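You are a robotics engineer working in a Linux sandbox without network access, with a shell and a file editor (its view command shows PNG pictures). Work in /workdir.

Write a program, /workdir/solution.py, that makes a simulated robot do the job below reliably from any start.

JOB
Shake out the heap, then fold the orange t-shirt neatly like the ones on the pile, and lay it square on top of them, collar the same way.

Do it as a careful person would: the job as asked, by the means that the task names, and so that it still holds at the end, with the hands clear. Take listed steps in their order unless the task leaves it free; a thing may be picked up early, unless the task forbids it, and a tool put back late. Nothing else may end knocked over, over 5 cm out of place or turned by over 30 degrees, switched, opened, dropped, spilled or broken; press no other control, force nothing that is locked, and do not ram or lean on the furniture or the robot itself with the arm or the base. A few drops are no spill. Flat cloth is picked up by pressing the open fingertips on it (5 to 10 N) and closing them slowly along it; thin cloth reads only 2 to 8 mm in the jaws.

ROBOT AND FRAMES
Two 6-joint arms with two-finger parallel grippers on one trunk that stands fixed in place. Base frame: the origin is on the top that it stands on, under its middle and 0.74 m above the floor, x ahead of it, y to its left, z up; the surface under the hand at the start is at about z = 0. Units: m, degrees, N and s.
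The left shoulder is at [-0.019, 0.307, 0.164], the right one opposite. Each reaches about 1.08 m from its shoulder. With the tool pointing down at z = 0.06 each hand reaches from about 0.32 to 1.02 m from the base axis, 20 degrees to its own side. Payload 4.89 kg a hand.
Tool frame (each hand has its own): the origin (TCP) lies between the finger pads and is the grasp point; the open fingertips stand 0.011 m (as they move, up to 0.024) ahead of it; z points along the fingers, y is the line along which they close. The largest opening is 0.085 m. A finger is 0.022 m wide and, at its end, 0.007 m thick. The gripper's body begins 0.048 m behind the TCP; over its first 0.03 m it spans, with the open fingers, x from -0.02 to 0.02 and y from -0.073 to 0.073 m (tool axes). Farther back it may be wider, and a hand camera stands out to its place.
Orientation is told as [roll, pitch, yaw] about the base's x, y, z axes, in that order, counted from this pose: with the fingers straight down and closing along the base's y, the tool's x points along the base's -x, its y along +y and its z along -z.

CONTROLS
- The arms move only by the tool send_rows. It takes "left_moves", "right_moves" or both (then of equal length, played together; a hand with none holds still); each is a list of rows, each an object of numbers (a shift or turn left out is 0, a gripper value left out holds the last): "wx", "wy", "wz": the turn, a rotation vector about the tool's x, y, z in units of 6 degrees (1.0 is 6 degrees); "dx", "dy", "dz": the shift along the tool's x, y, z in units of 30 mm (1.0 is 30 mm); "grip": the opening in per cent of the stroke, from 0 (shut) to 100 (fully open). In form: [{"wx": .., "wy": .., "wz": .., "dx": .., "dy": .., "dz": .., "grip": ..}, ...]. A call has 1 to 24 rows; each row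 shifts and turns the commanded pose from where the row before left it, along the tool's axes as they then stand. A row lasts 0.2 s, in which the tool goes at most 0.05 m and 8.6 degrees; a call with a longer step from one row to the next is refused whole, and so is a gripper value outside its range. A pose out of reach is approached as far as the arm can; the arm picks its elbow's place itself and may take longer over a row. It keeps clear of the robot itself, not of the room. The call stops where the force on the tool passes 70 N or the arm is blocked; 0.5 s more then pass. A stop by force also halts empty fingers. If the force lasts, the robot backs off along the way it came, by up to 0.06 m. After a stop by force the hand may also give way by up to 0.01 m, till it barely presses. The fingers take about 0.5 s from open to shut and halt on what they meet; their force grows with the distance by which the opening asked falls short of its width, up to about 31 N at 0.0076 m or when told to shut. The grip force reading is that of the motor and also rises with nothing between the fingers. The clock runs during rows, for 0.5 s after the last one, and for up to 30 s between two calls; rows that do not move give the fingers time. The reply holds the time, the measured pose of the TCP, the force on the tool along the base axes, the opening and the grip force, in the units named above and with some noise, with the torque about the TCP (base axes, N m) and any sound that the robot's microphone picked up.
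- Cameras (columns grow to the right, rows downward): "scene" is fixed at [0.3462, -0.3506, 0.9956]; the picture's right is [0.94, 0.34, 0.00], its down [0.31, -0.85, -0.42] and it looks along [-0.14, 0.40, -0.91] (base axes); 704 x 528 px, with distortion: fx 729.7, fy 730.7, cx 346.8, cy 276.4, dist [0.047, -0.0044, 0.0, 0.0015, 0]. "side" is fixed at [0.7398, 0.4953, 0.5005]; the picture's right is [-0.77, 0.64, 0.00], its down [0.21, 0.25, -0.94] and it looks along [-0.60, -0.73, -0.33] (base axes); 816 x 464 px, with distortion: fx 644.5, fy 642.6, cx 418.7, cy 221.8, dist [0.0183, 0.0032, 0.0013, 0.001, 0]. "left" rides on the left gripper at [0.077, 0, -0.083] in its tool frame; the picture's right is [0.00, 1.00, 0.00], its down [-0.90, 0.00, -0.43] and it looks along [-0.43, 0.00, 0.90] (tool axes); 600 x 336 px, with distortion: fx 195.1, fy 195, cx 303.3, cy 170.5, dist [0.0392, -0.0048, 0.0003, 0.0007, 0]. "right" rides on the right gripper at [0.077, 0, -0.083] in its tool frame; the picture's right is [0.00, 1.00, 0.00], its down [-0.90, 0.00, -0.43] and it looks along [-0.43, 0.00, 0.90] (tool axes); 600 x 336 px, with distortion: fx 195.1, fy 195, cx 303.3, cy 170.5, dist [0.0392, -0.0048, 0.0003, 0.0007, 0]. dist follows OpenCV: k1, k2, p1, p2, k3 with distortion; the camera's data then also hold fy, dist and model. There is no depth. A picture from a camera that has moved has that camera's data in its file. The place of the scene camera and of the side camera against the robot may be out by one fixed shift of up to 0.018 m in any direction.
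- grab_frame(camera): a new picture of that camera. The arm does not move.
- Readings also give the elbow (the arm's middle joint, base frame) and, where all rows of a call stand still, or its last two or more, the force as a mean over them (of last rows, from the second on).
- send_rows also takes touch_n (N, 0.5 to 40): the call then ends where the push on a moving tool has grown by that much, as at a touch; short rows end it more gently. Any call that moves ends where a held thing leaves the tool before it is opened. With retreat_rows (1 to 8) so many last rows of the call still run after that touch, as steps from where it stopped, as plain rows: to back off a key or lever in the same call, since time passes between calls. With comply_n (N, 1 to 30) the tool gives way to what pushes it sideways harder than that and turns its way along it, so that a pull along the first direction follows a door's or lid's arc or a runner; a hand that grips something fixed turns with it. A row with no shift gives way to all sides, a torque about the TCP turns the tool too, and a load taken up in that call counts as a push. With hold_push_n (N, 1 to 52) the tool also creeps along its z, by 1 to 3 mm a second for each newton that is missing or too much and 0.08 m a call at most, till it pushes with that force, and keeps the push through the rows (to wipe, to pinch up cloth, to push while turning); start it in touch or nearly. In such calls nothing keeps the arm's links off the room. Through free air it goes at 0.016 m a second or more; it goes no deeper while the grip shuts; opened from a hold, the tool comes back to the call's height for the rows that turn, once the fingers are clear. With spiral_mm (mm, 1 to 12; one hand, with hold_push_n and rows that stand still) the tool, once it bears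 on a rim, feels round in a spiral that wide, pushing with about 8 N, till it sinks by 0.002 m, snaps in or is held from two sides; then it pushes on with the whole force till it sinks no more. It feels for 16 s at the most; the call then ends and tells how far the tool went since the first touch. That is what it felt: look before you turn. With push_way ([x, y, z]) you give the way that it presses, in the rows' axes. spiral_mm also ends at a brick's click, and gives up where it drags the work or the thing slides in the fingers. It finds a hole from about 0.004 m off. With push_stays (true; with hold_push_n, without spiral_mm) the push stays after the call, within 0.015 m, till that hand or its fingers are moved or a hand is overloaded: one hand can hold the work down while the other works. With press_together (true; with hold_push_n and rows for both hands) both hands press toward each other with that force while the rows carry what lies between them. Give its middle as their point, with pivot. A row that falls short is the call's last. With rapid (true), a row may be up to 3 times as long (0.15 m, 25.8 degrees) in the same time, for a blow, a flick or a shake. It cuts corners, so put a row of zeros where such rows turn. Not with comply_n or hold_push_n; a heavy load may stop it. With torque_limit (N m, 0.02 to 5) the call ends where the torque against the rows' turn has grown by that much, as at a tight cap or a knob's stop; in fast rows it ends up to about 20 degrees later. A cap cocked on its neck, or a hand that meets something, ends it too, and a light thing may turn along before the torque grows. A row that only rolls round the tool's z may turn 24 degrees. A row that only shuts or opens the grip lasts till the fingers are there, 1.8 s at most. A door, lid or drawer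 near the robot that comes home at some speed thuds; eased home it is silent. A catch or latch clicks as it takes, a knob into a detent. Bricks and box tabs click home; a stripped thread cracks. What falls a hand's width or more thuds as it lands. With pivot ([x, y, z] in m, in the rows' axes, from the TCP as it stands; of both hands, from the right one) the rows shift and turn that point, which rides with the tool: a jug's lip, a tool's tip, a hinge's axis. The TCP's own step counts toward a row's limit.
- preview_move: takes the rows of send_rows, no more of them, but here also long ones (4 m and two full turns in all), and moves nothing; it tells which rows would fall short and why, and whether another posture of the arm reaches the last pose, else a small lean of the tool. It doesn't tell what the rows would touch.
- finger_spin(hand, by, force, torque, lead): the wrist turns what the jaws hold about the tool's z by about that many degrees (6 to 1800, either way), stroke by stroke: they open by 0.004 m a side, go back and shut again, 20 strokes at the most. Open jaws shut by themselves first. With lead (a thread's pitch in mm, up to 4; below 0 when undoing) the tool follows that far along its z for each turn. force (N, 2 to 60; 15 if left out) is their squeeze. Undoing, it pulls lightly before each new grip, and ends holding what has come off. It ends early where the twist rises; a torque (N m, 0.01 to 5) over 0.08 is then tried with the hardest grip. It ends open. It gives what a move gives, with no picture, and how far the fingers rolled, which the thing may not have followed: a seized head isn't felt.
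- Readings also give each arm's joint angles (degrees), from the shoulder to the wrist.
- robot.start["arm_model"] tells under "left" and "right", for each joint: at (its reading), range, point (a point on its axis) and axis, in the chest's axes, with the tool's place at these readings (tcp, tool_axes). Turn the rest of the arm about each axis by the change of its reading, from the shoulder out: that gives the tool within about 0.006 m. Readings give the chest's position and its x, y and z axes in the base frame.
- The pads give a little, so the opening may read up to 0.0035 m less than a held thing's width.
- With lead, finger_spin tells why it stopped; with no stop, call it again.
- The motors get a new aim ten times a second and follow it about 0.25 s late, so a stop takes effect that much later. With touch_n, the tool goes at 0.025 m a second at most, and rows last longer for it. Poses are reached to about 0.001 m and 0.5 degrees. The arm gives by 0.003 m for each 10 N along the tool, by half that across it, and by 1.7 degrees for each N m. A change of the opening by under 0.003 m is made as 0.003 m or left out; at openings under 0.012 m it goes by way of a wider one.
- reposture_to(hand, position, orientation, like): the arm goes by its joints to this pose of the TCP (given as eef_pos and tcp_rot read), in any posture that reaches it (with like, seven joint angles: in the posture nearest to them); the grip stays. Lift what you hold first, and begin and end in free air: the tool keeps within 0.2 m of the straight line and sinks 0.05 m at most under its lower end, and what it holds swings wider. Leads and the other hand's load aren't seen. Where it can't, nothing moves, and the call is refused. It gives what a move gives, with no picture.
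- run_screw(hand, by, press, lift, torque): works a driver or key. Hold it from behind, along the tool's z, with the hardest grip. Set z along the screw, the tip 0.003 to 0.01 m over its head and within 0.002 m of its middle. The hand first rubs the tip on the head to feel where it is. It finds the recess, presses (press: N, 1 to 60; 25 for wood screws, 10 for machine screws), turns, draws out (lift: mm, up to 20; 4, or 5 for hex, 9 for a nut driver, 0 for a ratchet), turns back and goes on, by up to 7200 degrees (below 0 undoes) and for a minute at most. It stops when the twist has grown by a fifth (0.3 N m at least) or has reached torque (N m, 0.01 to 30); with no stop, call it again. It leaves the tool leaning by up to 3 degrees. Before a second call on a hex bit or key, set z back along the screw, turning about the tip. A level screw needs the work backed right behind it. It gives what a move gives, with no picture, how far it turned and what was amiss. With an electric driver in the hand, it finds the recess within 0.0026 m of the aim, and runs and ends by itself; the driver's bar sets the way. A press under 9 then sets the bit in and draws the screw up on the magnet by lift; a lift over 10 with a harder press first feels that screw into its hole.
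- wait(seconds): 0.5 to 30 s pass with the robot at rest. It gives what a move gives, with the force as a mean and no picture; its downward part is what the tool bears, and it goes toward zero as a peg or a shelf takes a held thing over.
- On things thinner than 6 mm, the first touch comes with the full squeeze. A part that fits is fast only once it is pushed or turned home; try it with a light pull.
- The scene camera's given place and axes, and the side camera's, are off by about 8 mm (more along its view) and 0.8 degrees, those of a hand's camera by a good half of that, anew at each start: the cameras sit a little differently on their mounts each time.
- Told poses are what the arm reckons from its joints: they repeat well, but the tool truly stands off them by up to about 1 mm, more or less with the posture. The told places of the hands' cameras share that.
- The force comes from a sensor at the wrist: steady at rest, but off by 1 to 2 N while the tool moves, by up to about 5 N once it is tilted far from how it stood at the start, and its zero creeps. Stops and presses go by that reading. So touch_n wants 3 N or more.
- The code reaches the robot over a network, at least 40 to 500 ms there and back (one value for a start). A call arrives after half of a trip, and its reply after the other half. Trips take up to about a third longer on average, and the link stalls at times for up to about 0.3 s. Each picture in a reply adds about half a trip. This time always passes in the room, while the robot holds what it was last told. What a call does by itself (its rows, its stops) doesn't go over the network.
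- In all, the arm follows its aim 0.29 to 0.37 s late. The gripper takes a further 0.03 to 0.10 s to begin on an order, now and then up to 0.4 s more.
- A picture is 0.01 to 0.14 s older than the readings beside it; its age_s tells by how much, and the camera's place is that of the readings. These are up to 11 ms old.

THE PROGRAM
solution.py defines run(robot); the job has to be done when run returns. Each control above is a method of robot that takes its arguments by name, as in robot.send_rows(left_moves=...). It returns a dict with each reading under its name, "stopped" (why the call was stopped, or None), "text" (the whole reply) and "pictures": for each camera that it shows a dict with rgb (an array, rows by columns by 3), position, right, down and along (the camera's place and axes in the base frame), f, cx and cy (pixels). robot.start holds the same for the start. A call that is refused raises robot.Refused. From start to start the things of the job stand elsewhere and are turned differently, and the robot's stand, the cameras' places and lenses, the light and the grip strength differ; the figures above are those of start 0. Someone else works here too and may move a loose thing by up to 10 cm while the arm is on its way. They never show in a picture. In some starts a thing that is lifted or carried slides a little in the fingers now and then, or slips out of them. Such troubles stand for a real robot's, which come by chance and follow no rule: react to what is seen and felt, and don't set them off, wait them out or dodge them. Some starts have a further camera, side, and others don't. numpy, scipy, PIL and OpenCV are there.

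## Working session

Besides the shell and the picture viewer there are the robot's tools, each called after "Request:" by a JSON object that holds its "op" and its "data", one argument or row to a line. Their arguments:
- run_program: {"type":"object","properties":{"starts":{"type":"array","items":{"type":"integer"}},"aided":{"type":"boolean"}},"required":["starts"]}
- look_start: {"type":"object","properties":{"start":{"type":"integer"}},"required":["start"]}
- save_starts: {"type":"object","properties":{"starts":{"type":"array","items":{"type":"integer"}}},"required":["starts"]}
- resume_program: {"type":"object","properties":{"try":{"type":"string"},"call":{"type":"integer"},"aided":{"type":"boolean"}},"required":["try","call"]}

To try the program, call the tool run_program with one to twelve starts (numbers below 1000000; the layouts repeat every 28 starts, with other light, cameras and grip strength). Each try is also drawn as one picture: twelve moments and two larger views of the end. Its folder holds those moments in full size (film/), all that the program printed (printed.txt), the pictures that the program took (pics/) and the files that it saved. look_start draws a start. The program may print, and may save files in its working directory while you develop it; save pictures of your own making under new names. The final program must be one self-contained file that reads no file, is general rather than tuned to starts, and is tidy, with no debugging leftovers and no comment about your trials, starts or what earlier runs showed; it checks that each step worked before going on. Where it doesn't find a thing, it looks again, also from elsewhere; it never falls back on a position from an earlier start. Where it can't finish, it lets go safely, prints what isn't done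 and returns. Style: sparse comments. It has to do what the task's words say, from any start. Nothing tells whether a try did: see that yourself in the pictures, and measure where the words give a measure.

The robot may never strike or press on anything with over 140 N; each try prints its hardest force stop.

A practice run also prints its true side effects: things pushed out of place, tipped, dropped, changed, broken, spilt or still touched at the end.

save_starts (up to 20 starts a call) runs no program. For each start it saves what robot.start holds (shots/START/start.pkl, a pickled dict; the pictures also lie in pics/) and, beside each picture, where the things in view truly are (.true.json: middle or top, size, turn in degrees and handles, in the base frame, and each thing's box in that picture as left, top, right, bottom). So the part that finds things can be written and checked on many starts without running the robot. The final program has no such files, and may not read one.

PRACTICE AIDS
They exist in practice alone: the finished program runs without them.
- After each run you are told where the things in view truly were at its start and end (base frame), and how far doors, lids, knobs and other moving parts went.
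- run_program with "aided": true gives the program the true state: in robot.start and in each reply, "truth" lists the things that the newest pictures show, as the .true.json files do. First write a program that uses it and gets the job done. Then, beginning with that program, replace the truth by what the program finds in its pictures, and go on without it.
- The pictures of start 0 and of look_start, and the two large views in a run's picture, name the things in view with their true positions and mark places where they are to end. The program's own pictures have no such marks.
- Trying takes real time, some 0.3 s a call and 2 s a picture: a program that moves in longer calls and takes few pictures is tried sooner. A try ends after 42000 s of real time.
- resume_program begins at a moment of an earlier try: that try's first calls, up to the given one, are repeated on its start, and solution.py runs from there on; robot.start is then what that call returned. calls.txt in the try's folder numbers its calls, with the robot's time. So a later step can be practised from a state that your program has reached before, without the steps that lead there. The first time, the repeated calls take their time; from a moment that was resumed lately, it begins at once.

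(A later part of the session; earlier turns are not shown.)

```bash
cd /workdir; cat dev/dbg.py dev/mock.py dev/mk.sh dev/e3.py dev/u.py dev/show.py dev/stage.py; ls runs; ls runs/006_start1 runs/006_start1/pics
```

```text
import time as _time, sys as _sys
class Spy:
    def __init__(s,r): s.r=r; s.start=r.start; s.Refused=r.Refused; s.t0=_time.time(); s.n=0; s.last=r.start; s.tr=None; s._truth(r.start,False)
    def _truth(s,q,show=True):
        for t in q.get('truth') or []:
            if t['name'].startswith('orange'):
                s.tr=t
                if show: print('      T',t['own_corners'],t['neck'],'open',t['lies_open'],'top',t['top_z'])
    def __getattr__(s,name):
        def f(**kw):
            q=getattr(s.r,name)(**kw); s.n+=1
            if 'time_s' in q:
                s.last=q
                n=len(kw.get('left_moves') or kw.get('right_moves') or [])
                print('%3d %s%d%s t=%.1f r=%.0f'%(s.n,name[:4],n,''.join(' '+k[:5] for k in kw if 'moves' not in k),q['time_s'],_time.time()-s.t0),q['stopped'] or '',*['|%s %.3f %.3f %.3f F%.1f,%.1f,%.1f o%.1f'%(h[0],*q[h+'_eef_pos'],*q[h+'_wrist_force'],1000*q[h+'_opening']) for h in HANDS],flush=True)
                ex=[l for l in q['text'].split('\n') if l and not l.startswith(('time_s','left','right','chest'))]
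                if ex: print('      X',ex)
                s._truth(q,False)
            else:
                print('%3d %s %s'%(s.n,name,kw.get('camera','')),flush=True); s._truth(q,kw.get('camera') in HANDS)
            return q
        return f
def layout(robot):
    p=robot.start['pictures']['scene']['position']
    return SCENES.get((round(float(p[0]),3),round(float(p[1]),3)))
SCENES= {(0.346, -0.351): 0, (0.103, 0.036): 1, (0.164, 0.147): 2, (0.252, 0.204): 3, (0.195, 0.125): 4, (0.154, -0.013): 5, (0.026, -0.054): 6, (0.112, -0.074): 7, (0.216, -0.228): 8, (-0.011, -0.061): 9, (0.293, -0.027): 10, (0.133, -0.217): 11, (0.113, -0.026): 12, (0.203, -0.27): 13, (0.073, 0.008): 14, (0.179, 0.087): 15, (0.068, -0.098): 16, (0.178, -0.18): 17, (0.079, 0.101): 18, (0.096, -0.004): 19, (0.178, -0.202): 20, (-0.046, 0.027): 21, (0.677, -0.298): 22, (-0.019, -0.132): 23, (0.209, -0.203): 24, (0.087, -0.16): 25, (0.122, 0.018): 26, (0.076, -0.147): 27}
import pickle,sys,numpy as np
from scipy.spatial.transform import Rotation
class Mock:
    class Refused(Exception): pass
    def __init__(s,i,G):
        s.start=pickle.load(open(f'/workdir/shots/{i}/start.pkl','rb')); s.G=G
        import json
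        s.start['truth']=json.load(open(f'/workdir/shots/{i}/pics/000_scene.true.json'))['things']
        s.arm={h:G['Arm'](s.start['arm_model'][h],np.array(s.start['chest position'])) for h in G['HANDS']}
        s.st=dict(s.start); s.st['text']=''
        s.hook=None
    def pose(s,h): return np.array(s.st[h+'_eef_pos']),Rotation.from_euler('xyz',s.st[h+'_tcp_rot'],degrees=True).as_matrix()@np.diag([-1.,1,-1])
    def send_rows(s,**kw):
        st=dict(s.st); k=3 if kw.get('rapid') else 1
        for h in ('left','right'):
            rows=kw.get(h+'_moves')
            if not rows: continue
            assert len(rows)<=24
            n=len(rows); p,R=s.pose(h)
            for r in rows:
                d=np.array([r.get(a,0) for a in('dx','dy','dz')])*.03; w=np.array([r.get(a,0) for a in('wx','wy','wz')])*6
                assert np.linalg.norm(d)<=.05*k and np.linalg.norm(w)<=8.6*k,(h,d,w,k)
                p=p+R@d; R=R@Rotation.from_rotvec(w,degrees=True).as_matrix()
                q=s.arm[h].solve(p,R,0); assert q is not None,(h,p)
                if 'grip' in r:
                    assert 0<=r['grip']<=100
                    st[h+'_opening']=max(r['grip']*.00085,.004)
            st[h+'_eef_pos']=list(p); st[h+'_tcp_rot']=list(Rotation.from_matrix(R@np.diag([-1.,1,-1])).as_euler('xyz',degrees=True)); st[h+'_joint angles']=list(np.insert(q,2,0))
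        st['time_s']+=n*.2+.9; s.st=st
        if s.hook: s.hook(s)
        return s.st
    def wait(s,seconds):
        s.st=dict(s.st); s.st['time_s']+=seconds+.4; return s.st
    def grab_frame(s,camera):
        s.st['time_s']+=.6
        p=dict(s.start['pictures'][camera])
        if camera in('left','right'):
            c,R=s.pose(camera); p['position']=c+R@[.077,0,-.083]; p['right']=R@[0,1,0]; p['down']=R@[-.903,0,-.4295]; p['along']=R@[-.4295,0,.903]
        return {'pictures':{camera:p},'truth':s.st['truth']}
if __name__=='__main__':
    G={}; exec(compile(open('/workdir/solution.py').read(),'solution.py','exec'),G)
    for i in sys.argv[1:]: G['run'](Mock(int(i),G))
#!/bin/bash
# mk.sh exp [mock starts]
cd /workdir; e=$1; shift
cat dev/p_kin.py dev/p_rig.py $(ls dev/p_see.py 2>/dev/null) dev/dbg.py > solution.py; echo "MOCK=__import__('os').environ.get('MOCK')" >> solution.py; cat dev/$e.py >> solution.py
[ $# -gt 0 ] && MOCK=1 python3 dev/mock.py "$@"
exit 0

def down(yaw): return spin(UP,yaw)@TOOL_DOWN
def ang(v): return np.degrees(np.arctan2(v[1],v[0]))
def tip_ahead(w): return 0.024-0.0575+np.sqrt(0.0575**2-(max(w,.01)/2-0.005)**2)
PAR=dict(first='sleeve',width=55,inset=.018,push=7,sinset=.018,wf=.135,fw=70,finset=.022,drag=.08,rows=5)
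VAR={1:dict(),5:dict(first='top'),6:dict(inset=.03,sinset=.03,fw=85,finset=.03),7:dict(first='top',width=70,inset=.02),8:dict(width=40,inset=.012,sinset=.012,drag=.14),
 9:dict(first='side'),11:dict(push=10,rows=3),24:dict(push=5),16:dict(first='side',width=70,inset=.035),22:dict(sinset=.008,finset=.015,drag=.14),2:dict(),26:dict(first='top')}
class Exp:
    def __init__(s,robot):
        s.L=layout(robot); s.robot=Spy(robot); s.rig=Rig(s.robot); s.P=dict(PAR,**VAR.get(s.L,{})); print('layout',s.L,s.P)
        s.up={}
        s.C=np.array([.31,-.02,0])+(np.array([.04,.02,0]) if s.L in(2,3,10,15,26) else 0)
    def T(s): return np.array(s.robot.tr['own_corners']+[s.robot.tr['neck']])
    def fingers(s,grips,rows=3):
        s.rig.grip.update(grips); s.rig.pause(rows,tuple(grips))
    def carry(s,*legs,speed=.24,pair=None):
        rig=s.rig; hands=list(legs[0]); here={h:rig.place(h) for h in hands}; paths={h:[] for h in hands}
        def bearing(pos,h): return ang(pos['left']-pos['right']) if len(hands)==2 else ang(pos[h]-rig.arm[h].base)
        pts=[]
        for leg in legs:
            n=1+int(max(np.linalg.norm(np.array(leg[h])-here[h]) for h in hands)/.13)
            pts+=[{h:here[h]+(np.array(leg[h])-here[h])*k/n for h in hands} for k in range(1,n+1)]; here=pts[-1]
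        for h in hands:
            yaw=ang(-s.up[h][:,0]); now=bearing({k:rig.place(k) for k in hands},h)
            for k,pos in enumerate(pts):
                wish=bearing(pos,h)+((180 if h=='left' else 0) if len(hands)==2 else 0)
                base=ang(pos[h]-rig.arm[h].base); wish=(wish-base+180)%360-180+base; yaw=(yaw-base+180)%360-180+base
                if len(hands)==2 or pair is None: yaw+=np.clip(wish-yaw,-30,30)
                paths[h].append((pos[h],down(yaw)))
        rig.steer(paths,speed)
        for h in hands: s.up[h]=paths[h][-1][1]
    def go(s,*a,**k):
        s.carry(*a,**k); st=s.rig.send()
        if st: raise Failed(st)
    def grasp_poses(s,spots,z=.02):
        rig=s.rig; opts={}
        for h,(p,xdir) in spots.items():
            opts[h]=[]
            for flip in (0,180):
                for yaw in (0,-15,15,-30,30):
                    up=down(ang(-xdir)+flip+yaw)
                    for tilt in (0,-12,12,-24,24,-36,36):
                        pose=(at(p,z),spin(up[:,1],tilt)@up); c,q=rig.strain(h,pose,rig.things)
                        if q is not None and rig.arm[h].solve(at(p,z+.07),pose[1],8) is not None:
                            c+=(yaw/18)**2+(tilt/18)**2+((3*(flip>0)) if len(spots)==2 else (q[5]/120)**2)
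                            opts[h].append((c,pose,up))
            opts[h].sort(key=lambda o:o[0])
        import itertools
        combos=sorted(itertools.product(*[opts[h][:25] for h in spots]),key=lambda c:sum(o[0] for o in c))
        for c in combos:
            poses={h:o[1] for h,o in zip(spots,c)}
            if rig.joints(poses,.012) and rig.joints({h:(p+.07*UP,R) for h,(p,R) in poses.items()},.012):
                for h,o in zip(spots,c): s.up[h]=o[2]
                return poses
        print(spots,{h:len(o) for h,o in opts.items()})
        raise Failed('no grasp pose')
    def pinch(s,spots,width=None,z=0,push=None):
        rig=s.rig; width=width or s.P['width']
        for h in spots: rig.grip[h]=width/.85
        low=z+tip_ahead(width/1000)+.005
        poses=s.grasp_poses(spots,low)
        rig.travel({h:(p+.06*UP,R) for h,(p,R) in poses.items()}); rig.glide(poses,speed=.2); rig.send()
        rig.pause(2,tuple(spots))
        n=s.P['rows']
        for k in range(n): s.fingers({h:width/.85*(1-(k+1)/n) for h in spots},1)
        rig.send(hold_push_n=push or s.P['push'])
    def view(s,h,c,z=.42,avoid=None):
        rig=s.rig; best=[]
        for yaw in (0,-30,30,-60,60):
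            a=ang(at(c)-rig.arm[h].base)+yaw
            for back in (.0,.12,.22):
                cam=at(c,z+.08)-back*heading(a)
                R=spin(heading(a-90),np.degrees(np.arctan2(back,z+.08))-15)@down(a)
                pose=(cam-R@[.077,0,-.083],R); cost,q=rig.strain(h,pose,np.vstack([rig.things,rig.arm[OTHER[h]].body(rig.q[OTHER[h]])]+([avoid] if avoid is not None else [])))
                if q is not None: best.append((cost+(yaw/50)**2+(back/.15)**2,pose))
        rig.grip[h]=100
        rig.travel({h:min(best,key=lambda b:b[0])[1]},avoid=avoid); return rig.look(h)
    def park(s,h):
        rig=s.rig; p=np.array([.42,.5*rig.arm[h].side,.38]); rig.travel({h:(p,down(ang(p-rig.arm[h].base)))})
    def shake(s,hands,n=2,amp=.13):
        rig=s.rig; top={h:rig.pose[h] for h in hands}
        for k in range(n):
            rig.glide({h:(p-amp*UP,R) for h,(p,R) in top.items()},speed=.72); rig.pause(1,hands); rig.glide(top,speed=.72); rig.pause(1,hands)
    def trail(s,h):
        d=heading(55*s.rig.arm[h].side); C=s.C
        s.carry({h:at(s.rig.place(h),.15)},{h:at(C-.02*d,.84)},speed=.4); s.shake((h,))
        s.carry({h:at(C-.16*d,.78)},{h:at(C+.36*d,.26)},{h:at(C+.45*d,.24)},speed=.3)
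        o=OTHER[h]; pic=s.view(o,C-.1*d,avoid=capsules((at(C-.1*d),s.rig.place(h),.07)))
        s.rig.look('side')
        m=flatten(pic,.005,warmth(pic['rgb']))>.27
        m&=(np.abs((GRID-C[:2])@np.array([-d[1],d[0]]))<.22)&((GRID-C[:2])@d[:2]>-.36)
        lab,n=ndimage.label(m); pts=GRID[lab==1+np.argmax(np.bincount(lab.ravel())[1:])] if n else None
        if MOCK: return C-.1*d,-d
        dist=np.linalg.norm(pts-s.rig.place(h)[:2],axis=1); tip=pts[dist>dist.max()-.006].mean(0)
        near=pts[np.linalg.norm(pts-tip,axis=1)<.05].mean(0); out=unit(at(tip-near)); print('tip',tip,out)
        return at(tip),out
    def stretch(s,mid,line,w):
        rig=s.rig; f0=None
        for k in range(9):
            s.carry({'left':mid+w/2*line,'right':mid-w/2*line}) if k==0 else rig.glide({h:(mid+w/2*line*rig.arm[h].side,rig.pose[h][1]) for h in HANDS})
            rig.pause(2); st=rig.send()
            if st: raise Failed(st)
            f=(rig.force('right')-rig.force('left'))@line/2
            if f0 is None: f0=f
            print('stretch %.3f %.2f'%(w,f-f0))
            if f-f0>1.0 or MOCK and k==1: return w
            w+=.03
        return w
    def run(s):
        rig=s.rig; P=s.P; C=s.C; X=heading(0); Y=heading(90)
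        rig.travel({h:(p,spin(heading(ang(p-rig.arm[h].base)-90),-10)@down(ang(p-rig.arm[h].base))) for h in HANDS for p in [np.array([.36,.2*rig.arm[h].side,.45])]})
        for h in HANDS: rig.look(h)
        s.park('right')
        c=np.array(s.robot.tr['centre']); h='left'
        if P['first']=='sleeve': s.pinch({h:(s.T()[2]-[0,.015,0],X)},70)
        else:
            h='right'; s.park('left')
            g=at(c+[.02,-.02,0],.128) if P['first']=='top' else at(c+[.095,0,0],.04)
            rig.grip[h]=60; pose=s.grasp_poses({h:(g,Y)},g[2])[h]
            rig.travel({h:(at(g,.2),pose[1])}); rig.glide({h:pose}); s.fingers({h:0}); rig.send()
            tip,out=s.trail(h); o=OTHER[h]
            s.pinch({o:(tip-P['inset']*out,np.cross(UP,out))})
            s.fingers({h:100}); s.park(h); h=o
        tip,out=s.trail(h); o=OTHER[h]
        s.pinch({o:(tip-P['inset']*out,np.cross(UP,out))})
        for rnd in range(3):
            d=np.linalg.norm(rig.place('left')-rig.place('right')); print('apart',d)
            mid=at(C+.05*X,.62)
            w=min(d,.66) if rnd==0 else .42
            s.carry({h:rig.place(h)+.1*UP for h in HANDS},{'left':mid+w/2*Y,'right':mid-w/2*Y},speed=.35); 
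            w=s.stretch(mid,Y,w)-.04
            s.carry({'left':mid+w/2*Y,'right':mid-w/2*Y}); s.shake(HANDS); rig.look('side'); rig.look('left')
            T=s.T(); ell=mid[2]-T[:,2].min() if not MOCK else .5
            def two(x,z,w=w): return {'left':at(C+x*X+w/2*Y,z),'right':at(C+x*X-w/2*Y,z)}
            s.go(two(-.1,ell+.02),two(.1,ell-.17),two(.22,ell-.21))
            for c in ('left','right','side'): rig.look(c)
            T=s.T()
            if (T[:2,2].max()<.04 and not MOCK) or (MOCK and rnd==1):
                s.go(two(.16,.2,.3),two(.14,.1,.26)); s.fingers({'left':70,'right':70}); s.carry(two(.14,.22,.3)); s.park('right')
                s.view('left',C-.05*X); rig.look('side'); break
            k=2+np.argmin(T[2:4,0]+T[2:4,2]); h=min(HANDS,key=lambda h:np.linalg.norm(rig.place(h)-T[k])); o=OTHER[h]
            sd=rig.arm[h].side
            s.go({h:at(C+.12*X+.17*sd*Y,.1),o:at(C+.22*X-.3*sd*Y,.25)}); s.fingers({h:70}); s.carry({h:rig.place(h)+.12*UP})
            s.view(h,C-.05*X); rig.look('side'); T=s.T()
            out=unit(at(T[k]-np.array(s.robot.tr['centre'])))
            s.pinch({h:((T[k] if not MOCK else C-.08*X)-.025*out,np.cross(UP,out))})
        # hem
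        T=s.T(); a,b=sorted(T[:2],key=lambda p:-p[1])
        if MOCK: a,b=C-.08*X+.23*Y,C-.08*X-.23*Y
        line=unit(at(a-b)); inn=np.cross(line,UP)
        s.pinch({'left':(a-.022*line+P['inset']*inn,line),'right':(b+.022*line+P['inset']*inn,-line)})
        e=heading(25); wl=np.cross(UP,e); O=C-.165*e+.03*wl; w=.41
        def two(x,z,w=w): return {'left':at(O+x*e+w/2*wl,z),'right':at(O+x*e-w/2*wl,z)}
        s.carry({h:rig.place(h)+.1*UP for h in HANDS},two(.2,.74),speed=.35); s.shake(HANDS); rig.look('side'); rig.look('left')
        s.go(two(.06,.69),two(-P['drag']+.1,.63),two(.28,.42),two(.55,.2))
        for c in ('left','right','side'): rig.look(c)
        s.go(two(.4,.28))
        for c in ('left','right','side'): rig.look(c)
        n=(s.T()[4]-O)@e if not MOCK else 0; print('neck at',n)
        s.go(two(n+.25,.2),two(n+.085,.04)); s.fingers({'left':50,'right':50}); s.carry(two(n+.085,.15)); s.park('right')
        s.view('left',C); rig.look('side')
        T=s.T()
        if not MOCK:
            a,b=sorted(T[:2],key=lambda p:-(p@wl)); wl=unit(at(a-b)); e=np.cross(wl,UP); O=at(T[4]); O=O+wl*(((a+b)/2-O)@wl)/2
        print('O',O,'e',ang(e))
        for sd in (1,-1):
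            wf=P['wf']; i=P['sinset']
            for g in ({'left':(.335,.235-i),'right':(.13,.285-i)},{'left':(.345,.235-i),'right':(.16,.26-i)},{'left':(.345,.235-i),'right':(.17,.24-i)},{'left':(.345,.23-i),'right':(.15,.21-i)},{'left':(.35,.23-i),'right':(.13,.19-i)}):
                for h in HANDS: rig.grip[h]=P['width']/.85
                try: s.grasp_poses({h:(O+x*e+sd*y*wl,e*rig.arm[h].side) for h,(x,y) in g.items()},tip_ahead(P['width']/1000)+.005); break
                except Failed: pass
            print('side',g)
            s.pinch({h:(O+x*e+sd*y*wl,e*rig.arm[h].side) for h,(x,y) in g.items()},push=None)
            s.go(*[{h:at(O+x*e+sd*(wf+(y-wf)*np.cos(t))*wl,.03+.012*t/np.pi+.75*(y-wf)*np.sin(t)) for h,(x,y) in g.items()} for t in np.linspace(0,np.pi,7)[1:]],speed=.16)
            s.fingers({'left':45,'right':45}); rig.send(); s.carry({h:rig.place(h)+.1*UP for h in HANDS}); s.park('right')
            s.view('left',C); rig.look('side')
        s.pinch({h:(O+(.015+P['finset'])*e+.115*wl*rig.arm[h].side,wl*rig.arm[h].side) for h in HANDS},P['fw'],z=.005)
        w=.225
        def two(x,z): return {'left':at(O+x*e+w/2*wl,z),'right':at(O+x*e-w/2*wl,z)}
        s.go(two(.06,.12),two(.25,.36),two(.3,.45)); rig.look('side'); rig.look('left')
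        pile=[t for t in s.robot.start['truth'] if t['name'].startswith('folded')][0]
        e=heading(pile['yaw']+90); wl=np.cross(UP,e); O=at(pile['centre'])
        s.go(two(-.13,.46),two(-.13,.39),two(.05,.2),two(.16,.075),speed=.2); rig.look('side')
        s.fingers({'left':50,'right':50}); rig.send(); s.carry(two(.18,.2)); s.park('left'); s.view('right',O); rig.look('side'); rig.look('scene')
def run(robot):
    try: Exp(robot).run()
    except (Failed,ValueError,TypeError) as e:
        import traceback; traceback.print_exc(file=_sys.stdout)
        if MOCK: raise
import pickle,json,numpy as np,cv2,glob,os
def project(p,P):
    P=np.asarray(P,float); d=P-np.asarray(p['position'])
    z=d@np.asarray(p['along']); zz=np.where(z>1e-3,z,1e-3)
    x=d@np.asarray(p['right'])/zz; y=d@np.asarray(p['down'])/zz
    k1,k2,p1,p2,k3=p['dist']; r2=x*x+y*y
    ok=(z>1e-3)&(r2<4.0)
    f=1+k1*r2+k2*r2*r2+k3*r2**3
    u=(x*f+2*p1*x*y+p2*(r2+2*x*x))*p['f']+p['cx']; v=(y*f+p1*(r2+2*y*y)+2*p2*x*y)*p['fy']+p['cy']
    return np.where(ok,u,-1e4),np.where(ok,v,-1e4)
def ortho(p,x0=-0.6,x1=1.1,y0=-1.0,y1=1.0,res=0.003,z=0):
    xs=np.arange(x1,x0,-res); ys=np.arange(y1,y0,-res)
    X,Y=np.meshgrid(xs,ys,indexing='ij')
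    u,v=project(p,np.stack([X,Y,X*0+z],-1))
    return cv2.remap(p['rgb'],u.astype('f4'),v.astype('f4'),cv2.INTER_LINEAR)
def grid(im,x0=-0.6,x1=1.1,y0=-1.0,y1=1.0,res=0.003):
    im=im.copy()
    for x in np.arange(-1,1.3,.2):
        r=int((x1-x)/res); cv2.line(im,(0,r),(im.shape[1],r),(0,200,0),1); cv2.putText(im,'%.1f'%x,(2,r-2),0,.4,(255,255,0))
    for y in np.arange(-1.2,1.3,.2):
        c=int((y1-y)/res); cv2.line(im,(c,0),(c,im.shape[0]),(0,200,0),1); cv2.putText(im,'%.1f'%y,(c+2,12),0,.4,(255,255,0))
    return im
def loadpic(f):
    p=json.load(open(f[:-4]+'.json')); p['rgb']=cv2.imread(f)[...,::-1].copy()
    for k in ['position','right','down','along','dist']: p[k]=np.array(p[k],float)
    return p
def save(f,im): cv2.imwrite(f,im[...,::-1])
def tile(ims,n):
    h=max(i.shape[0] for i in ims); w=max(i.shape[1] for i in ims)
    o=np.zeros((h*((len(ims)+n-1)//n),w*n,3),np.uint8)
    for k,i in enumerate(ims): o[k//n*h:k//n*h+i.shape[0],k%n*w:k%n*w+i.shape[1]]=i
    return o
import sys
from u import *
# show.py out ncols scale files...
out,n,sc=sys.argv[1],int(sys.argv[2]),float(sys.argv[3]); ims=[]
for f in sys.argv[4:]:
    im=cv2.imread(f)[...,::-1]; k=sc*336/im.shape[0] if sc>0 else -sc
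    im=cv2.resize(im,None,fx=k,fy=k,interpolation=cv2.INTER_AREA if k<1 else cv2.INTER_CUBIC)
    t=f.split('/'); cv2.putText(im,(t[1].split('_')[-1] if len(t)>2 else '')+' '+t[-1][:-4],(4,16),0,.5,(255,255,0),1); ims.append(im)
save('v/'+out+'.jpg',tile(ims,n))
import sys,glob,re,os
from u import *
# stage.py out run starts(comma) cam idx... : ortho views of the idx-th (from end if negative) picture of cam
out,run,starts,cam=sys.argv[1:5]; idx=[int(i) for i in sys.argv[5:]]; ims=[]
for s in starts.split(','):
    fs=sorted(f for c in cam.split(',') for f in glob.glob(f'runs/{run}_start{s}/pics/*_{c}.png'))
    for i in idx:
        try: f=fs[i]
        except IndexError: ims.append(np.zeros((10,10,3),np.uint8)); continue
        a=dict(x0=-.05,x1=.85,y0=-.6,y1=.45,res=.0025)
        im=grid(ortho(loadpic(f),z=.005,**a),**a); cv2.putText(im,s+' '+os.path.basename(f)[:-4],(40,30),0,.6,(255,0,0),2); ims.append(im)
save('v/'+out+'.jpg',tile(ims,len(idx) if len(idx)>2 else 4))
002_start1
004_start1
005_start1
005_start2
005_start24
005_start5
006_start1
006_start11
006_start16
006_start2
006_start22
006_start24
006_start26
006_start5
006_start6
006_start7
006_start8
006_start9
runs/006_start1:
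calls.txt
film
film.png
pics
printed.txt
solution.py

runs/006_start1/pics:
000_left.json
000_left.png
000_right.json
000_right.png
000_scene.json
000_scene.png
000_side.json
000_side.png
002_left.json
002_left.png
003_right.json
003_right.png
013_right.json
013_right.png
014_side.json
014_side.png
029_side.json
029_side.png
030_left.json
030_left.png
033_left.json
033_left.png
034_right.json
034_right.png
035_side.json
035_side.png
041_right.json
041_right.png
042_side.json
042_side.png
061_side.json
061_side.png
062_left.json
062_left.png
064_left.json
064_left.png
066_right.json
066_right.png
067_side.json
067_side.png
072_left.json
072_left.png
073_side.json
073_side.png
080_side.json
080_side.png
081_left.json
081_left.png
083_left.json
083_left.png
085_right.json
085_right.png
086_side.json
086_side.png
088_left.json
088_left.png
089_right.json
089_right.png
090_side.json
090_side.png
095_left.json
095_left.png
096_side.json
096_side.png
106_left.json
106_left.png
107_side.json
107_side.png
118_left.json
118_left.png
119_side.json
119_side.png
125_side.json
125_side.png
126_left.json
126_left.png
130_side.json
130_side.png
134_right.json
134_right.png
135_side.json
135_side.png
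136_scene.json
136_scene.png
```

View /workdir/start0/pics/000_scene.png

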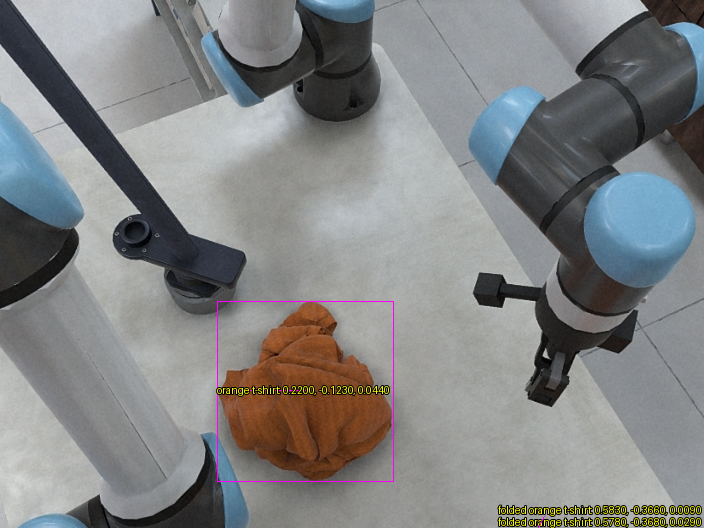

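View /workdir/runs/006_start1/film.png

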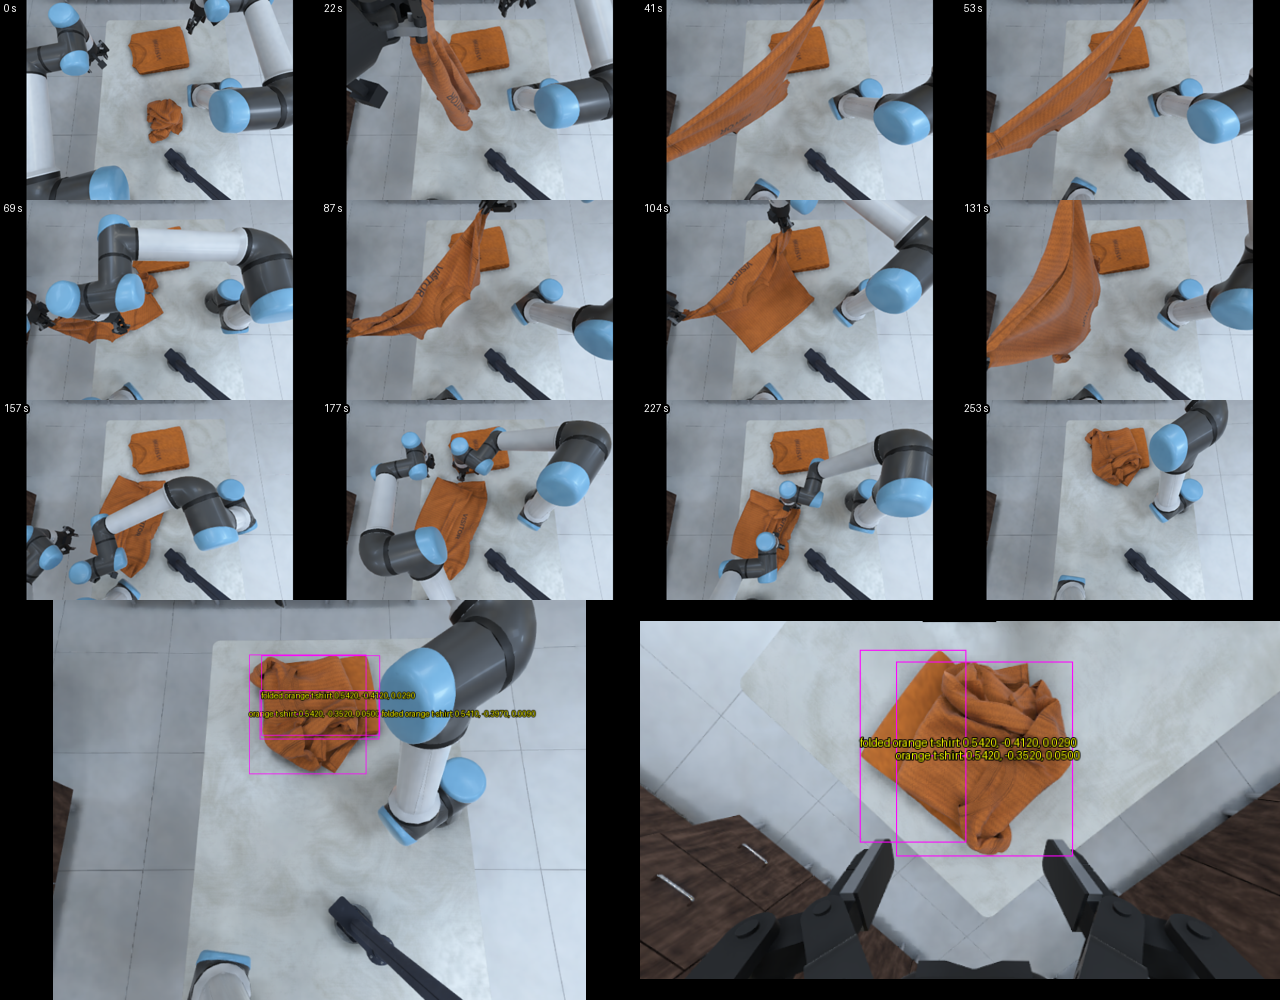

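```bash
cd /workdir; cat runs/006_start1/printed.txt | cut -c1-220 | head -210
```

```text
layout 1 {'first': 'sleeve', 'width': 55, 'inset': 0.018, 'push': 7, 'sinset': 0.018, 'wf': 0.135, 'fw': 70, 'finset': 0.022, 'drag': 0.08, 'rows': 5}
  1 send4 rapid t=1.8 r=2  |l 0.360 0.200 0.450 F0.0,0.3,-0.5 o85.2 |r 0.360 -0.200 0.449 F1.0,0.3,0.2 o85.2
  2 grab_frame left
      T [[0.28, -0.051, 0.004], [0.225, -0.144, 0.002], [0.188, 0.022, 0.012], [0.311, -0.116, 0.001]] [0.12, -0.178, 0.005] open 0.12 top 0.144
  3 grab_frame right
      T [[0.28, -0.051, 0.004], [0.225, -0.144, 0.002], [0.188, 0.022, 0.012], [0.311, -0.116, 0.001]] [0.12, -0.178, 0.005] open 0.12 top 0.144
  4 send9 rapid t=6.2 r=7  |l 0.186 0.008 0.082 F0.4,-0.7,0.0 o70.4 |r 0.419 -0.499 0.377 F0.2,0.1,-0.2 o85.2
  5 send2 t=7.8 r=36  |l 0.188 0.006 0.022 F-1.3,-0.2,5.8 o71.2 |r 0.419 -0.499 0.377 F0.2,0.3,-0.2 o85.2
  6 send7 hold_ t=16.5 r=363  |l 0.190 0.005 0.030 F1.0,-1.7,7.0 o8.0 |r 0.419 -0.499 0.377 F0.3,0.2,-0.1 o85.2
  7 send22 rapid t=22.4 r=487  |l 0.301 -0.037 0.837 F-3.4,-1.9,3.1 o6.4 |r 0.419 -0.500 0.377 F0.4,-0.1,0.2 o85.2
  8 send23 rapid t=28.1 r=587  |l 0.571 0.344 0.240 F0.4,-1.0,-0.2 o6.4 |r 0.280 -0.057 0.399 F1.2,-0.3,0.4 o85.2
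  9 grab_frame right
      T [[0.18, -0.178, 0.002], [0.325, 0.079, 0.006], [0.567, 0.347, 0.223], [0.181, -0.034, 0.001]] [0.45, 0.192, 0.001] open 0.29 top 0.239
 10 grab_frame side
tip [ 0.1835  -0.17875] [-0.64754815 -0.76202453  0.        ]
 11 send6 rapid t=32.0 r=662  |l 0.571 0.344 0.239 F0.5,-1.1,-0.1 o6.4 |r 0.193 -0.164 0.085 F0.4,0.5,0.0 o55.2
 12 send2 t=33.6 r=690  |l 0.571 0.344 0.239 F0.4,-1.1,0.1 o6.4 |r 0.195 -0.165 0.025 F-0.8,0.4,2.7 o55.2
 13 send7 hold_ t=37.5 r=766  |l 0.571 0.344 0.239 F0.5,-1.3,0.1 o6.4 |r 0.196 -0.164 0.028 F1.4,0.0,5.8 o4.0
apart 0.6657462654795745
 14 send10 rapid t=41.1 r=833  |l 0.361 0.310 0.620 F-0.3,-0.9,0.2 o6.4 |r 0.363 -0.350 0.616 F-0.9,1.5,-0.7 o4.0
 15 send3 t=42.8 r=858  |l 0.360 0.310 0.620 F-0.4,-0.8,0.2 o6.4 |r 0.360 -0.350 0.620 F-0.1,1.5,-0.7 o4.0
stretch 0.660 0.00
 16 send3 t=44.6 r=884  |l 0.360 0.325 0.620 F-0.4,-1.2,-0.1 o6.4 |r 0.359 -0.364 0.620 F-1.0,1.5,-0.3 o4.0
stretch 0.690 0.20
 17 send3 t=46.3 r=911  |l 0.360 0.340 0.620 F-0.9,-1.8,0.0 o6.4 |r 0.361 -0.380 0.620 F-0.6,1.5,-1.1 o4.0
stretch 0.720 0.50
 18 send3 t=48.1 r=940  |l 0.360 0.355 0.620 F-0.8,-2.4,-0.4 o6.0 |r 0.359 -0.395 0.620 F-1.3,3.1,-0.6 o4.0
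stretch 0.750 1.60
 19 send1 t=49.5 r=961  |l 0.360 0.335 0.620 F-0.6,-0.5,-0.1 o6.0 |r 0.360 -0.376 0.620 F-0.8,0.8,0.1 o4.0
 20 send12 rapid t=53.0 r=1018  |l 0.360 0.335 0.620 F-0.8,-0.7,-0.3 o6.0 |r 0.360 -0.375 0.620 F-0.4,0.7,-0.8 o4.0
 21 grab_frame side
 22 grab_frame left
      T [[0.365, -0.374, 0.598], [0.381, -0.082, 0.28], [0.365, 0.332, 0.603], [0.359, -0.134, 0.111]] [0.377, 0.21, 0.26] open 0.12 top 0.62
 23 send13 t=58.3 r=1108  |l 0.528 0.335 0.298 F0.6,-0.8,-0.5 o6.0 |r 0.529 -0.375 0.299 F0.3,1.3,-1.2 o4.0
 24 grab_frame left
      T [[0.526, -0.375, 0.276], [0.496, -0.091, 0.002], [0.526, 0.334, 0.281], [0.238, -0.121, 0.002]] [0.401, 0.215, 0.002] open 0.36 top 0.297
 25 grab_frame right
      T [[0.526, -0.375, 0.276], [0.496, -0.091, 0.002], [0.526, 0.334, 0.281], [0.238, -0.121, 0.002]] [0.401, 0.215, 0.002] open 0.36 top 0.297
 26 grab_frame side
 27 send7 t=63.7 r=1220  |l 0.531 0.280 0.251 F-0.1,-0.2,0.2 o4.4 |r 0.431 -0.190 0.101 F0.7,0.2,-0.2 o4.0
 28 send7 t=66.7 r=1292  |l 0.531 0.280 0.251 F0.1,0.0,0.2 o4.4 |r 0.431 -0.190 0.221 F-0.5,1.1,-0.2 o60.0
 29 send4 rapid t=68.9 r=1342  |l 0.531 0.280 0.251 F0.0,-0.1,0.4 o4.4 |r 0.284 0.028 0.399 F0.6,0.1,0.5 o85.2
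 30 grab_frame right
      T [[0.397, -0.169, 0.015], [0.501, -0.076, 0.001], [0.528, 0.279, 0.233], [0.242, -0.121, 0.002]] [0.395, 0.223, 0.003] open 0.37 top 0.25
 31 grab_frame side
 32 send4 rapid t=72.5 r=1430  |l 0.531 0.280 0.250 F0.3,-0.2,0.1 o4.4 |r 0.264 -0.107 0.085 F-0.3,0.5,0.8 o55.2
 33 send2 t=74.1 r=1468  |l 0.531 0.280 0.251 F0.0,-0.3,0.3 o4.4 |r 0.263 -0.108 0.024 F-0.6,0.1,0.5 o55.2
 34 send7 hold_ t=78.2 r=1579  |l 0.531 0.280 0.251 F0.1,-0.4,0.1 o4.4 |r 0.264 -0.107 0.025 F0.7,1.3,8.3 o3.6
apart 0.5208788726757881
 35 send9 rapid t=81.4 r=1660  |l 0.360 0.190 0.620 F-0.5,-0.9,0.0 o4.4 |r 0.361 -0.230 0.616 F-1.2,0.6,-1.1 o3.6
 36 send3 t=83.1 r=1697  |l 0.360 0.190 0.620 F-0.4,-0.5,-0.5 o4.4 |r 0.361 -0.230 0.621 F-1.1,0.4,-0.6 o3.6
stretch 0.420 0.00
 37 send3 t=84.9 r=1733  |l 0.360 0.205 0.620 F-0.4,-0.7,0.1 o4.4 |r 0.359 -0.244 0.620 F-1.2,0.7,-0.7 o3.2
stretch 0.450 0.25
 38 send3 t=86.6 r=1768  |l 0.360 0.220 0.620 F-0.3,-1.0,0.0 o4.4 |r 0.360 -0.260 0.620 F-1.4,0.6,-0.2 o3.2
stretch 0.480 0.35
 39 send3 t=88.4 r=1805  |l 0.360 0.235 0.620 F-0.1,-1.4,0.3 o4.4 |r 0.360 -0.275 0.620 F-1.4,1.4,-0.5 o3.2
stretch 0.510 0.95
 40 send3 t=90.1 r=1844  |l 0.359 0.250 0.620 F-0.3,-1.1,0.0 o4.4 |r 0.360 -0.290 0.620 F-1.8,0.4,-0.8 o3.2
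stretch 0.540 0.30
 41 send3 t=91.9 r=1884  |l 0.361 0.265 0.620 F-0.4,-1.4,-0.2 o4.4 |r 0.360 -0.305 0.620 F-1.4,1.4,-0.5 o3.6
stretch 0.570 0.95
 42 send3 t=93.7 r=1935  |l 0.359 0.281 0.620 F-0.4,-1.6,0.1 o4.4 |r 0.360 -0.320 0.620 F-1.7,1.5,-0.5 o3.6
stretch 0.600 1.10
 43 send1 t=95.0 r=1968  |l 0.360 0.260 0.621 F-0.4,-1.0,0.2 o4.4 |r 0.360 -0.301 0.620 F-0.8,0.6,-0.4 o3.2
 44 send12 rapid t=98.6 r=2051  |l 0.360 0.260 0.619 F-0.8,-0.5,-0.5 o4.4 |r 0.360 -0.300 0.619 F-2.0,0.8,-0.8 o3.2
 45 grab_frame side
 46 grab_frame left
      T [[0.382, -0.256, 0.066], [0.362, 0.212, 0.099], [0.364, 0.256, 0.602], [0.368, -0.295, 0.596]] [0.298, -0.021, 0.416] open 0.17 top 0.621
 47 send12 t=103.7 r=2163  |l 0.529 0.260 0.344 F0.0,-1.2,-0.6 o4.4 |r 0.530 -0.300 0.344 F-0.7,1.2,-0.3 o3.6
 48 grab_frame left
      T [[0.254, -0.252, 0.002], [0.283, 0.221, 0.003], [0.531, 0.258, 0.327], [0.529, -0.3, 0.32]] [0.475, -0.02, 0.138] open 0.45 top 0.345
 49 grab_frame right
      T [[0.254, -0.252, 0.002], [0.283, 0.221, 0.003], [0.531, 0.257, 0.327], [0.529, -0.3, 0.32]] [0.474, -0.02, 0.139] open 0.45 top 0.345
 50 grab_frame side
 51 send7 t=108.4 r=2275  |l 0.451 0.110 0.101 F0.1,-0.7,0.3 o4.4 |r 0.450 -0.149 0.101 F0.1,0.9,0.2 o3.2
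 52 send6 t=112.0 r=2336  |l 0.450 0.130 0.220 F-0.2,-0.5,0.6 o60.0 |r 0.449 -0.170 0.220 F-0.9,0.7,0.2 o60.0
 53 send10 rapid t=115.2 r=2339  |l 0.282 -0.067 0.400 F0.0,0.7,-0.8 o84.8 |r 0.421 -0.501 0.378 F0.5,1.1,0.0 o60.0
 54 grab_frame left
      T [[0.254, -0.252, 0.002], [0.284, 0.222, 0.003], [0.48, 0.086, 0.056], [0.408, -0.129, 0.005]] [0.436, -0.013, 0.006] open 0.41 top 0.08
 55 grab_frame side
 56 send5 rapid t=118.9 r=2343  |l 0.298 0.200 0.086 F0.3,-0.3,0.1 o54.8 |r 0.273 -0.231 0.085 F0.2,-0.2,0.3 o55.2
 57 send2 t=120.5 r=2352  |l 0.301 0.200 0.024 F-0.1,-0.3,0.1 o54.8 |r 0.273 -0.231 0.025 F0.0,0.7,0.1 o55.2
 58 send7 hold_ t=125.0 r=2454  |l 0.302 0.200 0.026 F-1.1,-0.1,6.0 o4.0 |r 0.274 -0.230 0.026 F0.7,0.6,7.4 o4.4
 59 send23 rapid t=130.9 r=2575  |l 0.242 0.204 0.737 F-0.8,-0.7,0.7 o3.6 |r 0.418 -0.164 0.736 F-2.2,-0.2,-0.6 o4.4
 60 grab_frame side
 61 grab_frame left
      T [[0.437, -0.181, 0.717], [0.239, 0.212, 0.711], [0.237, 0.227, 0.207], [0.475, -0.181, 0.186]] [0.353, 0.01, 0.077] open 0.1 top 0.74
 62 send19 t=137.5 r=2677  |l 0.558 0.356 0.200 F0.5,-0.6,0.4 o3.6 |r 0.733 -0.017 0.200 F-0.2,0.9,-0.3 o4.0
 63 grab_frame left
      T [[0.743, -0.041, 0.181], [0.547, 0.372, 0.182], [0.153, 0.195, 0.023], [0.349, -0.262, 0.017]] [0.239, -0.028, 0.002] open 0.72 top 0.201
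 64 grab_frame right
      T [[0.743, -0.041, 0.181], [0.547, 0.372, 0.182], [0.153, 0.195, 0.023], [0.349, -0.262, 0.017]] [0.239, -0.028, 0.002] open 0.72 top 0.201
 65 grab_frame side
 66 send4 t=141.6 r=2750  |l 0.424 0.292 0.281 F0.9,-0.2,-0.1 o3.6 |r 0.597 -0.079 0.280 F-0.4,1.2,-0.5 o4.0
 67 grab_frame left
      T [[0.607, -0.103, 0.262], [0.412, 0.309, 0.264], [0.153, 0.195, 0.023], [0.349, -0.262, 0.017]] [0.239, -0.028, 0.002] open 0.54 top 0.281
 68 grab_frame right
      T [[0.607, -0.103, 0.262], [0.412, 0.309, 0.263], [0.153, 0.195, 0.023], [0.349, -0.262, 0.017]] [0.239, -0.028, 0.002] open 0.54 top 0.281
 69 grab_frame side
neck at 0.09727120102647224
 70 send7 t=146.3 r=2834  |l 0.227 0.200 0.040 F0.7,0.1,-0.2 o3.6 |r 0.400 -0.171 0.041 F0.4,0.9,0.3 o4.0
 71 send6 t=149.2 r=2880  |l 0.226 0.200 0.150 F0.0,-0.1,0.5 o42.8 |r 0.400 -0.171 0.149 F0.5,1.1,-0.4 o42.0
 72 send11 rapid t=152.6 r=2882  |l 0.337 -0.065 0.400 F0.3,0.7,0.1 o84.8 |r 0.421 -0.500 0.381 F0.1,1.1,-0.5 o42.0
 73 grab_frame left
      T [[0.386, -0.203, 0.011], [0.206, 0.211, 0.014], [0.15, 0.195, 0.023], [0.348, -0.264, 0.017]] [0.238, -0.028, 0.002] open 0.52 top 0.043
 74 grab_frame side
O [ 0.23675994 -0.02514785  0.        ] e 23.498565675952097
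side {'left': (0.335, 0.217), 'right': (0.13, 0.26699999999999996)}
 75 send10 rapid t=157.3 r=2887  |l 0.454 0.308 0.085 F0.4,-0.8,0.9 o54.8 |r 0.248 0.272 0.083 F-0.3,0.8,-0.6 o55.2
 76 send2 t=158.8 r=2896  |l 0.458 0.307 0.025 F0.9,-0.5,1.1 o54.8 |r 0.250 0.271 0.026 F-0.1,0.2,2.9 o55.6
 77 send7 hold_ t=161.8 r=2949  |l 0.458 0.307 0.017 F0.2,-0.5,1.1 o0.0 |r 0.250 0.272 0.027 F0.1,-0.4,7.0 o0.0
 78 send14 t=165.9 r=2987  |l 0.522 0.157 0.042 F-0.2,0.2,0.6 o0.0 |r 0.355 0.029 0.041 F0.1,0.8,0.1 o0.0
 79 send3 t=168.0 r=3017  |l 0.522 0.157 0.042 F-0.3,0.0,0.5 o38.0 |r 0.354 0.029 0.041 F-0.1,0.7,-0.4 o38.0
 80 send3 t=169.8 r=3036  |l 0.521 0.157 0.142 F-0.6,-0.2,1.3 o38.0 |r 0.355 0.029 0.140 F-0.5,0.5,-0.6 o38.0
 81 send12 rapid t=173.4 r=3039  |l 0.337 -0.066 0.401 F0.0,0.2,-0.5 o85.2 |r 0.422 -0.500 0.379 F0.8,0.6,0.1 o38.0
 82 grab_frame left
      T [[0.382, -0.192, 0.009], [0.199, 0.229, 0.014], [0.146, 0.207, 0.023], [0.348, -0.259, 0.016]] [0.235, -0.022, 0.002] open 0.52 top 0.044
 83 grab_frame side
side {'left': (0.335, 0.217), 'right': (0.13, 0.26699999999999996)}
 84 send5 rapid t=177.1 r=3043  |l 0.627 -0.090 0.082 F-0.2,-0.4,0.9 o55.2 |r 0.463 -0.218 0.085 F0.4,0.4,-0.7 o54.8
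 85 send2 t=178.6 r=3051  |l 0.631 -0.091 0.025 F0.1,0.2,0.9 o55.2 |r 0.462 -0.218 0.027 F-2.9,0.9,9.1 o56.4
 86 send7 hold_ t=200.6 r=3411  |l 0.632 -0.091 0.023 F-1.2,1.2,8.5 o0.0 |r 0.463 -0.217 0.027 F-0.3,2.8,6.0 o2.4
 87 send12 t=204.3 r=3469  |l 0.564 0.060 0.040 F-0.2,0.0,0.6 o0.0 |r 0.357 0.024 0.040 F0.1,0.6,0.7 o2.4
 88 send3 t=206.2 r=3496  |l 0.564 0.060 0.040 F-0.2,0.0,0.2 o38.0 |r 0.357 0.024 0.040 F0.1,0.9,0.1 o38.0
 89 send3 t=208.0 r=3515  |l 0.563 0.059 0.139 F0.3,-0.1,0.4 o38.0 |r 0.358 0.024 0.140 F-0.7,1.1,-0.8 o38.4
 90 send13 rapid t=211.8 r=3520  |l 0.336 -0.066 0.399 F-0.1,1.0,-0.5 o85.2 |r 0.417 -0.500 0.380 F-0.1,1.4,-0.7 o38.4
 91 grab_frame left
      T [[0.313, -0.063, 0.008], [0.205, 0.218, 0.014], [0.151, 0.198, 0.023], [0.336, -0.082, 0.048]] [0.241, -0.03, 0.002] open 0.4 top 0.056
 92 grab_frame side
 93 send7 rapid t=216.0 r=3526  |l 0.223 0.094 0.087 F-0.1,-0.4,0.8 o70.0 |r 0.316 -0.116 0.086 F0.0,1.3,-0.3 o70.4
 94 send2 t=217.8 r=3538  |l 0.225 0.096 0.025 F0.2,0.1,1.0 o70.4 |r 0.317 -0.116 0.027 F-0.2,1.6,5.6 o71.2
 95 send7 hold_ t=226.9 r=3698  |l 0.225 0.094 0.026 F0.7,-0.7,5.7 o5.6 |r 0.317 -0.116 0.031 F0.3,0.5,6.6 o7.2
 96 send11 t=230.6 r=3752  |l 0.468 0.197 0.447 F-0.7,-0.2,-0.1 o3.6 |r 0.557 -0.007 0.446 F-1.4,1.1,-0.5 o6.4
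 97 grab_frame side
 98 grab_frame left
      T [[0.57, 0.11, -0.098], [0.477, 0.217, -0.084], [0.414, 0.228, 0.236], [0.575, 0.036, 0.439]] [0.502, 0.082, 0.31] open 0.1 top 0.454
 99 send15 t=236.5 r=3825  |l 0.393 -0.363 0.456 F-1.3,-1.5,2.4 o3.6 |r 0.568 -0.501 0.457 F0.7,0.7,-0.5 o6.0
100 send16 t=240.8 r=3895  |l 0.544 -0.213 0.076 F0.2,-0.8,1.4 o3.6 |r 0.731 -0.339 0.076 F-1.0,-0.7,3.4 o6.4
101 grab_frame side
102 send3 t=243.9 r=3947  |l 0.545 -0.212 0.075 F0.1,-0.5,1.0 o42.8 |r 0.730 -0.338 0.076 F0.5,1.2,-1.0 o42.0
103 send3 t=245.7 r=3970  |l 0.554 -0.194 0.200 F0.0,-0.7,0.2 o42.8 |r 0.742 -0.321 0.198 F-0.7,1.5,-0.7 o42.4
104 send17 rapid t=250.4 r=3975  |l 0.420 0.500 0.379 F-0.1,-0.2,0.4 o42.8 |r 0.601 -0.405 0.399 F0.6,1.6,-1.6 o84.8
105 grab_frame right
      T [[0.568, -0.285, 0.05], [0.378, -0.278, 0.009], [0.394, -0.27, 0.004], [0.688, -0.358, 0.04]] [0.58, -0.372, 0.059] open 0.28 top 0.101
106 grab_frame side
107 grab_frame scene
```

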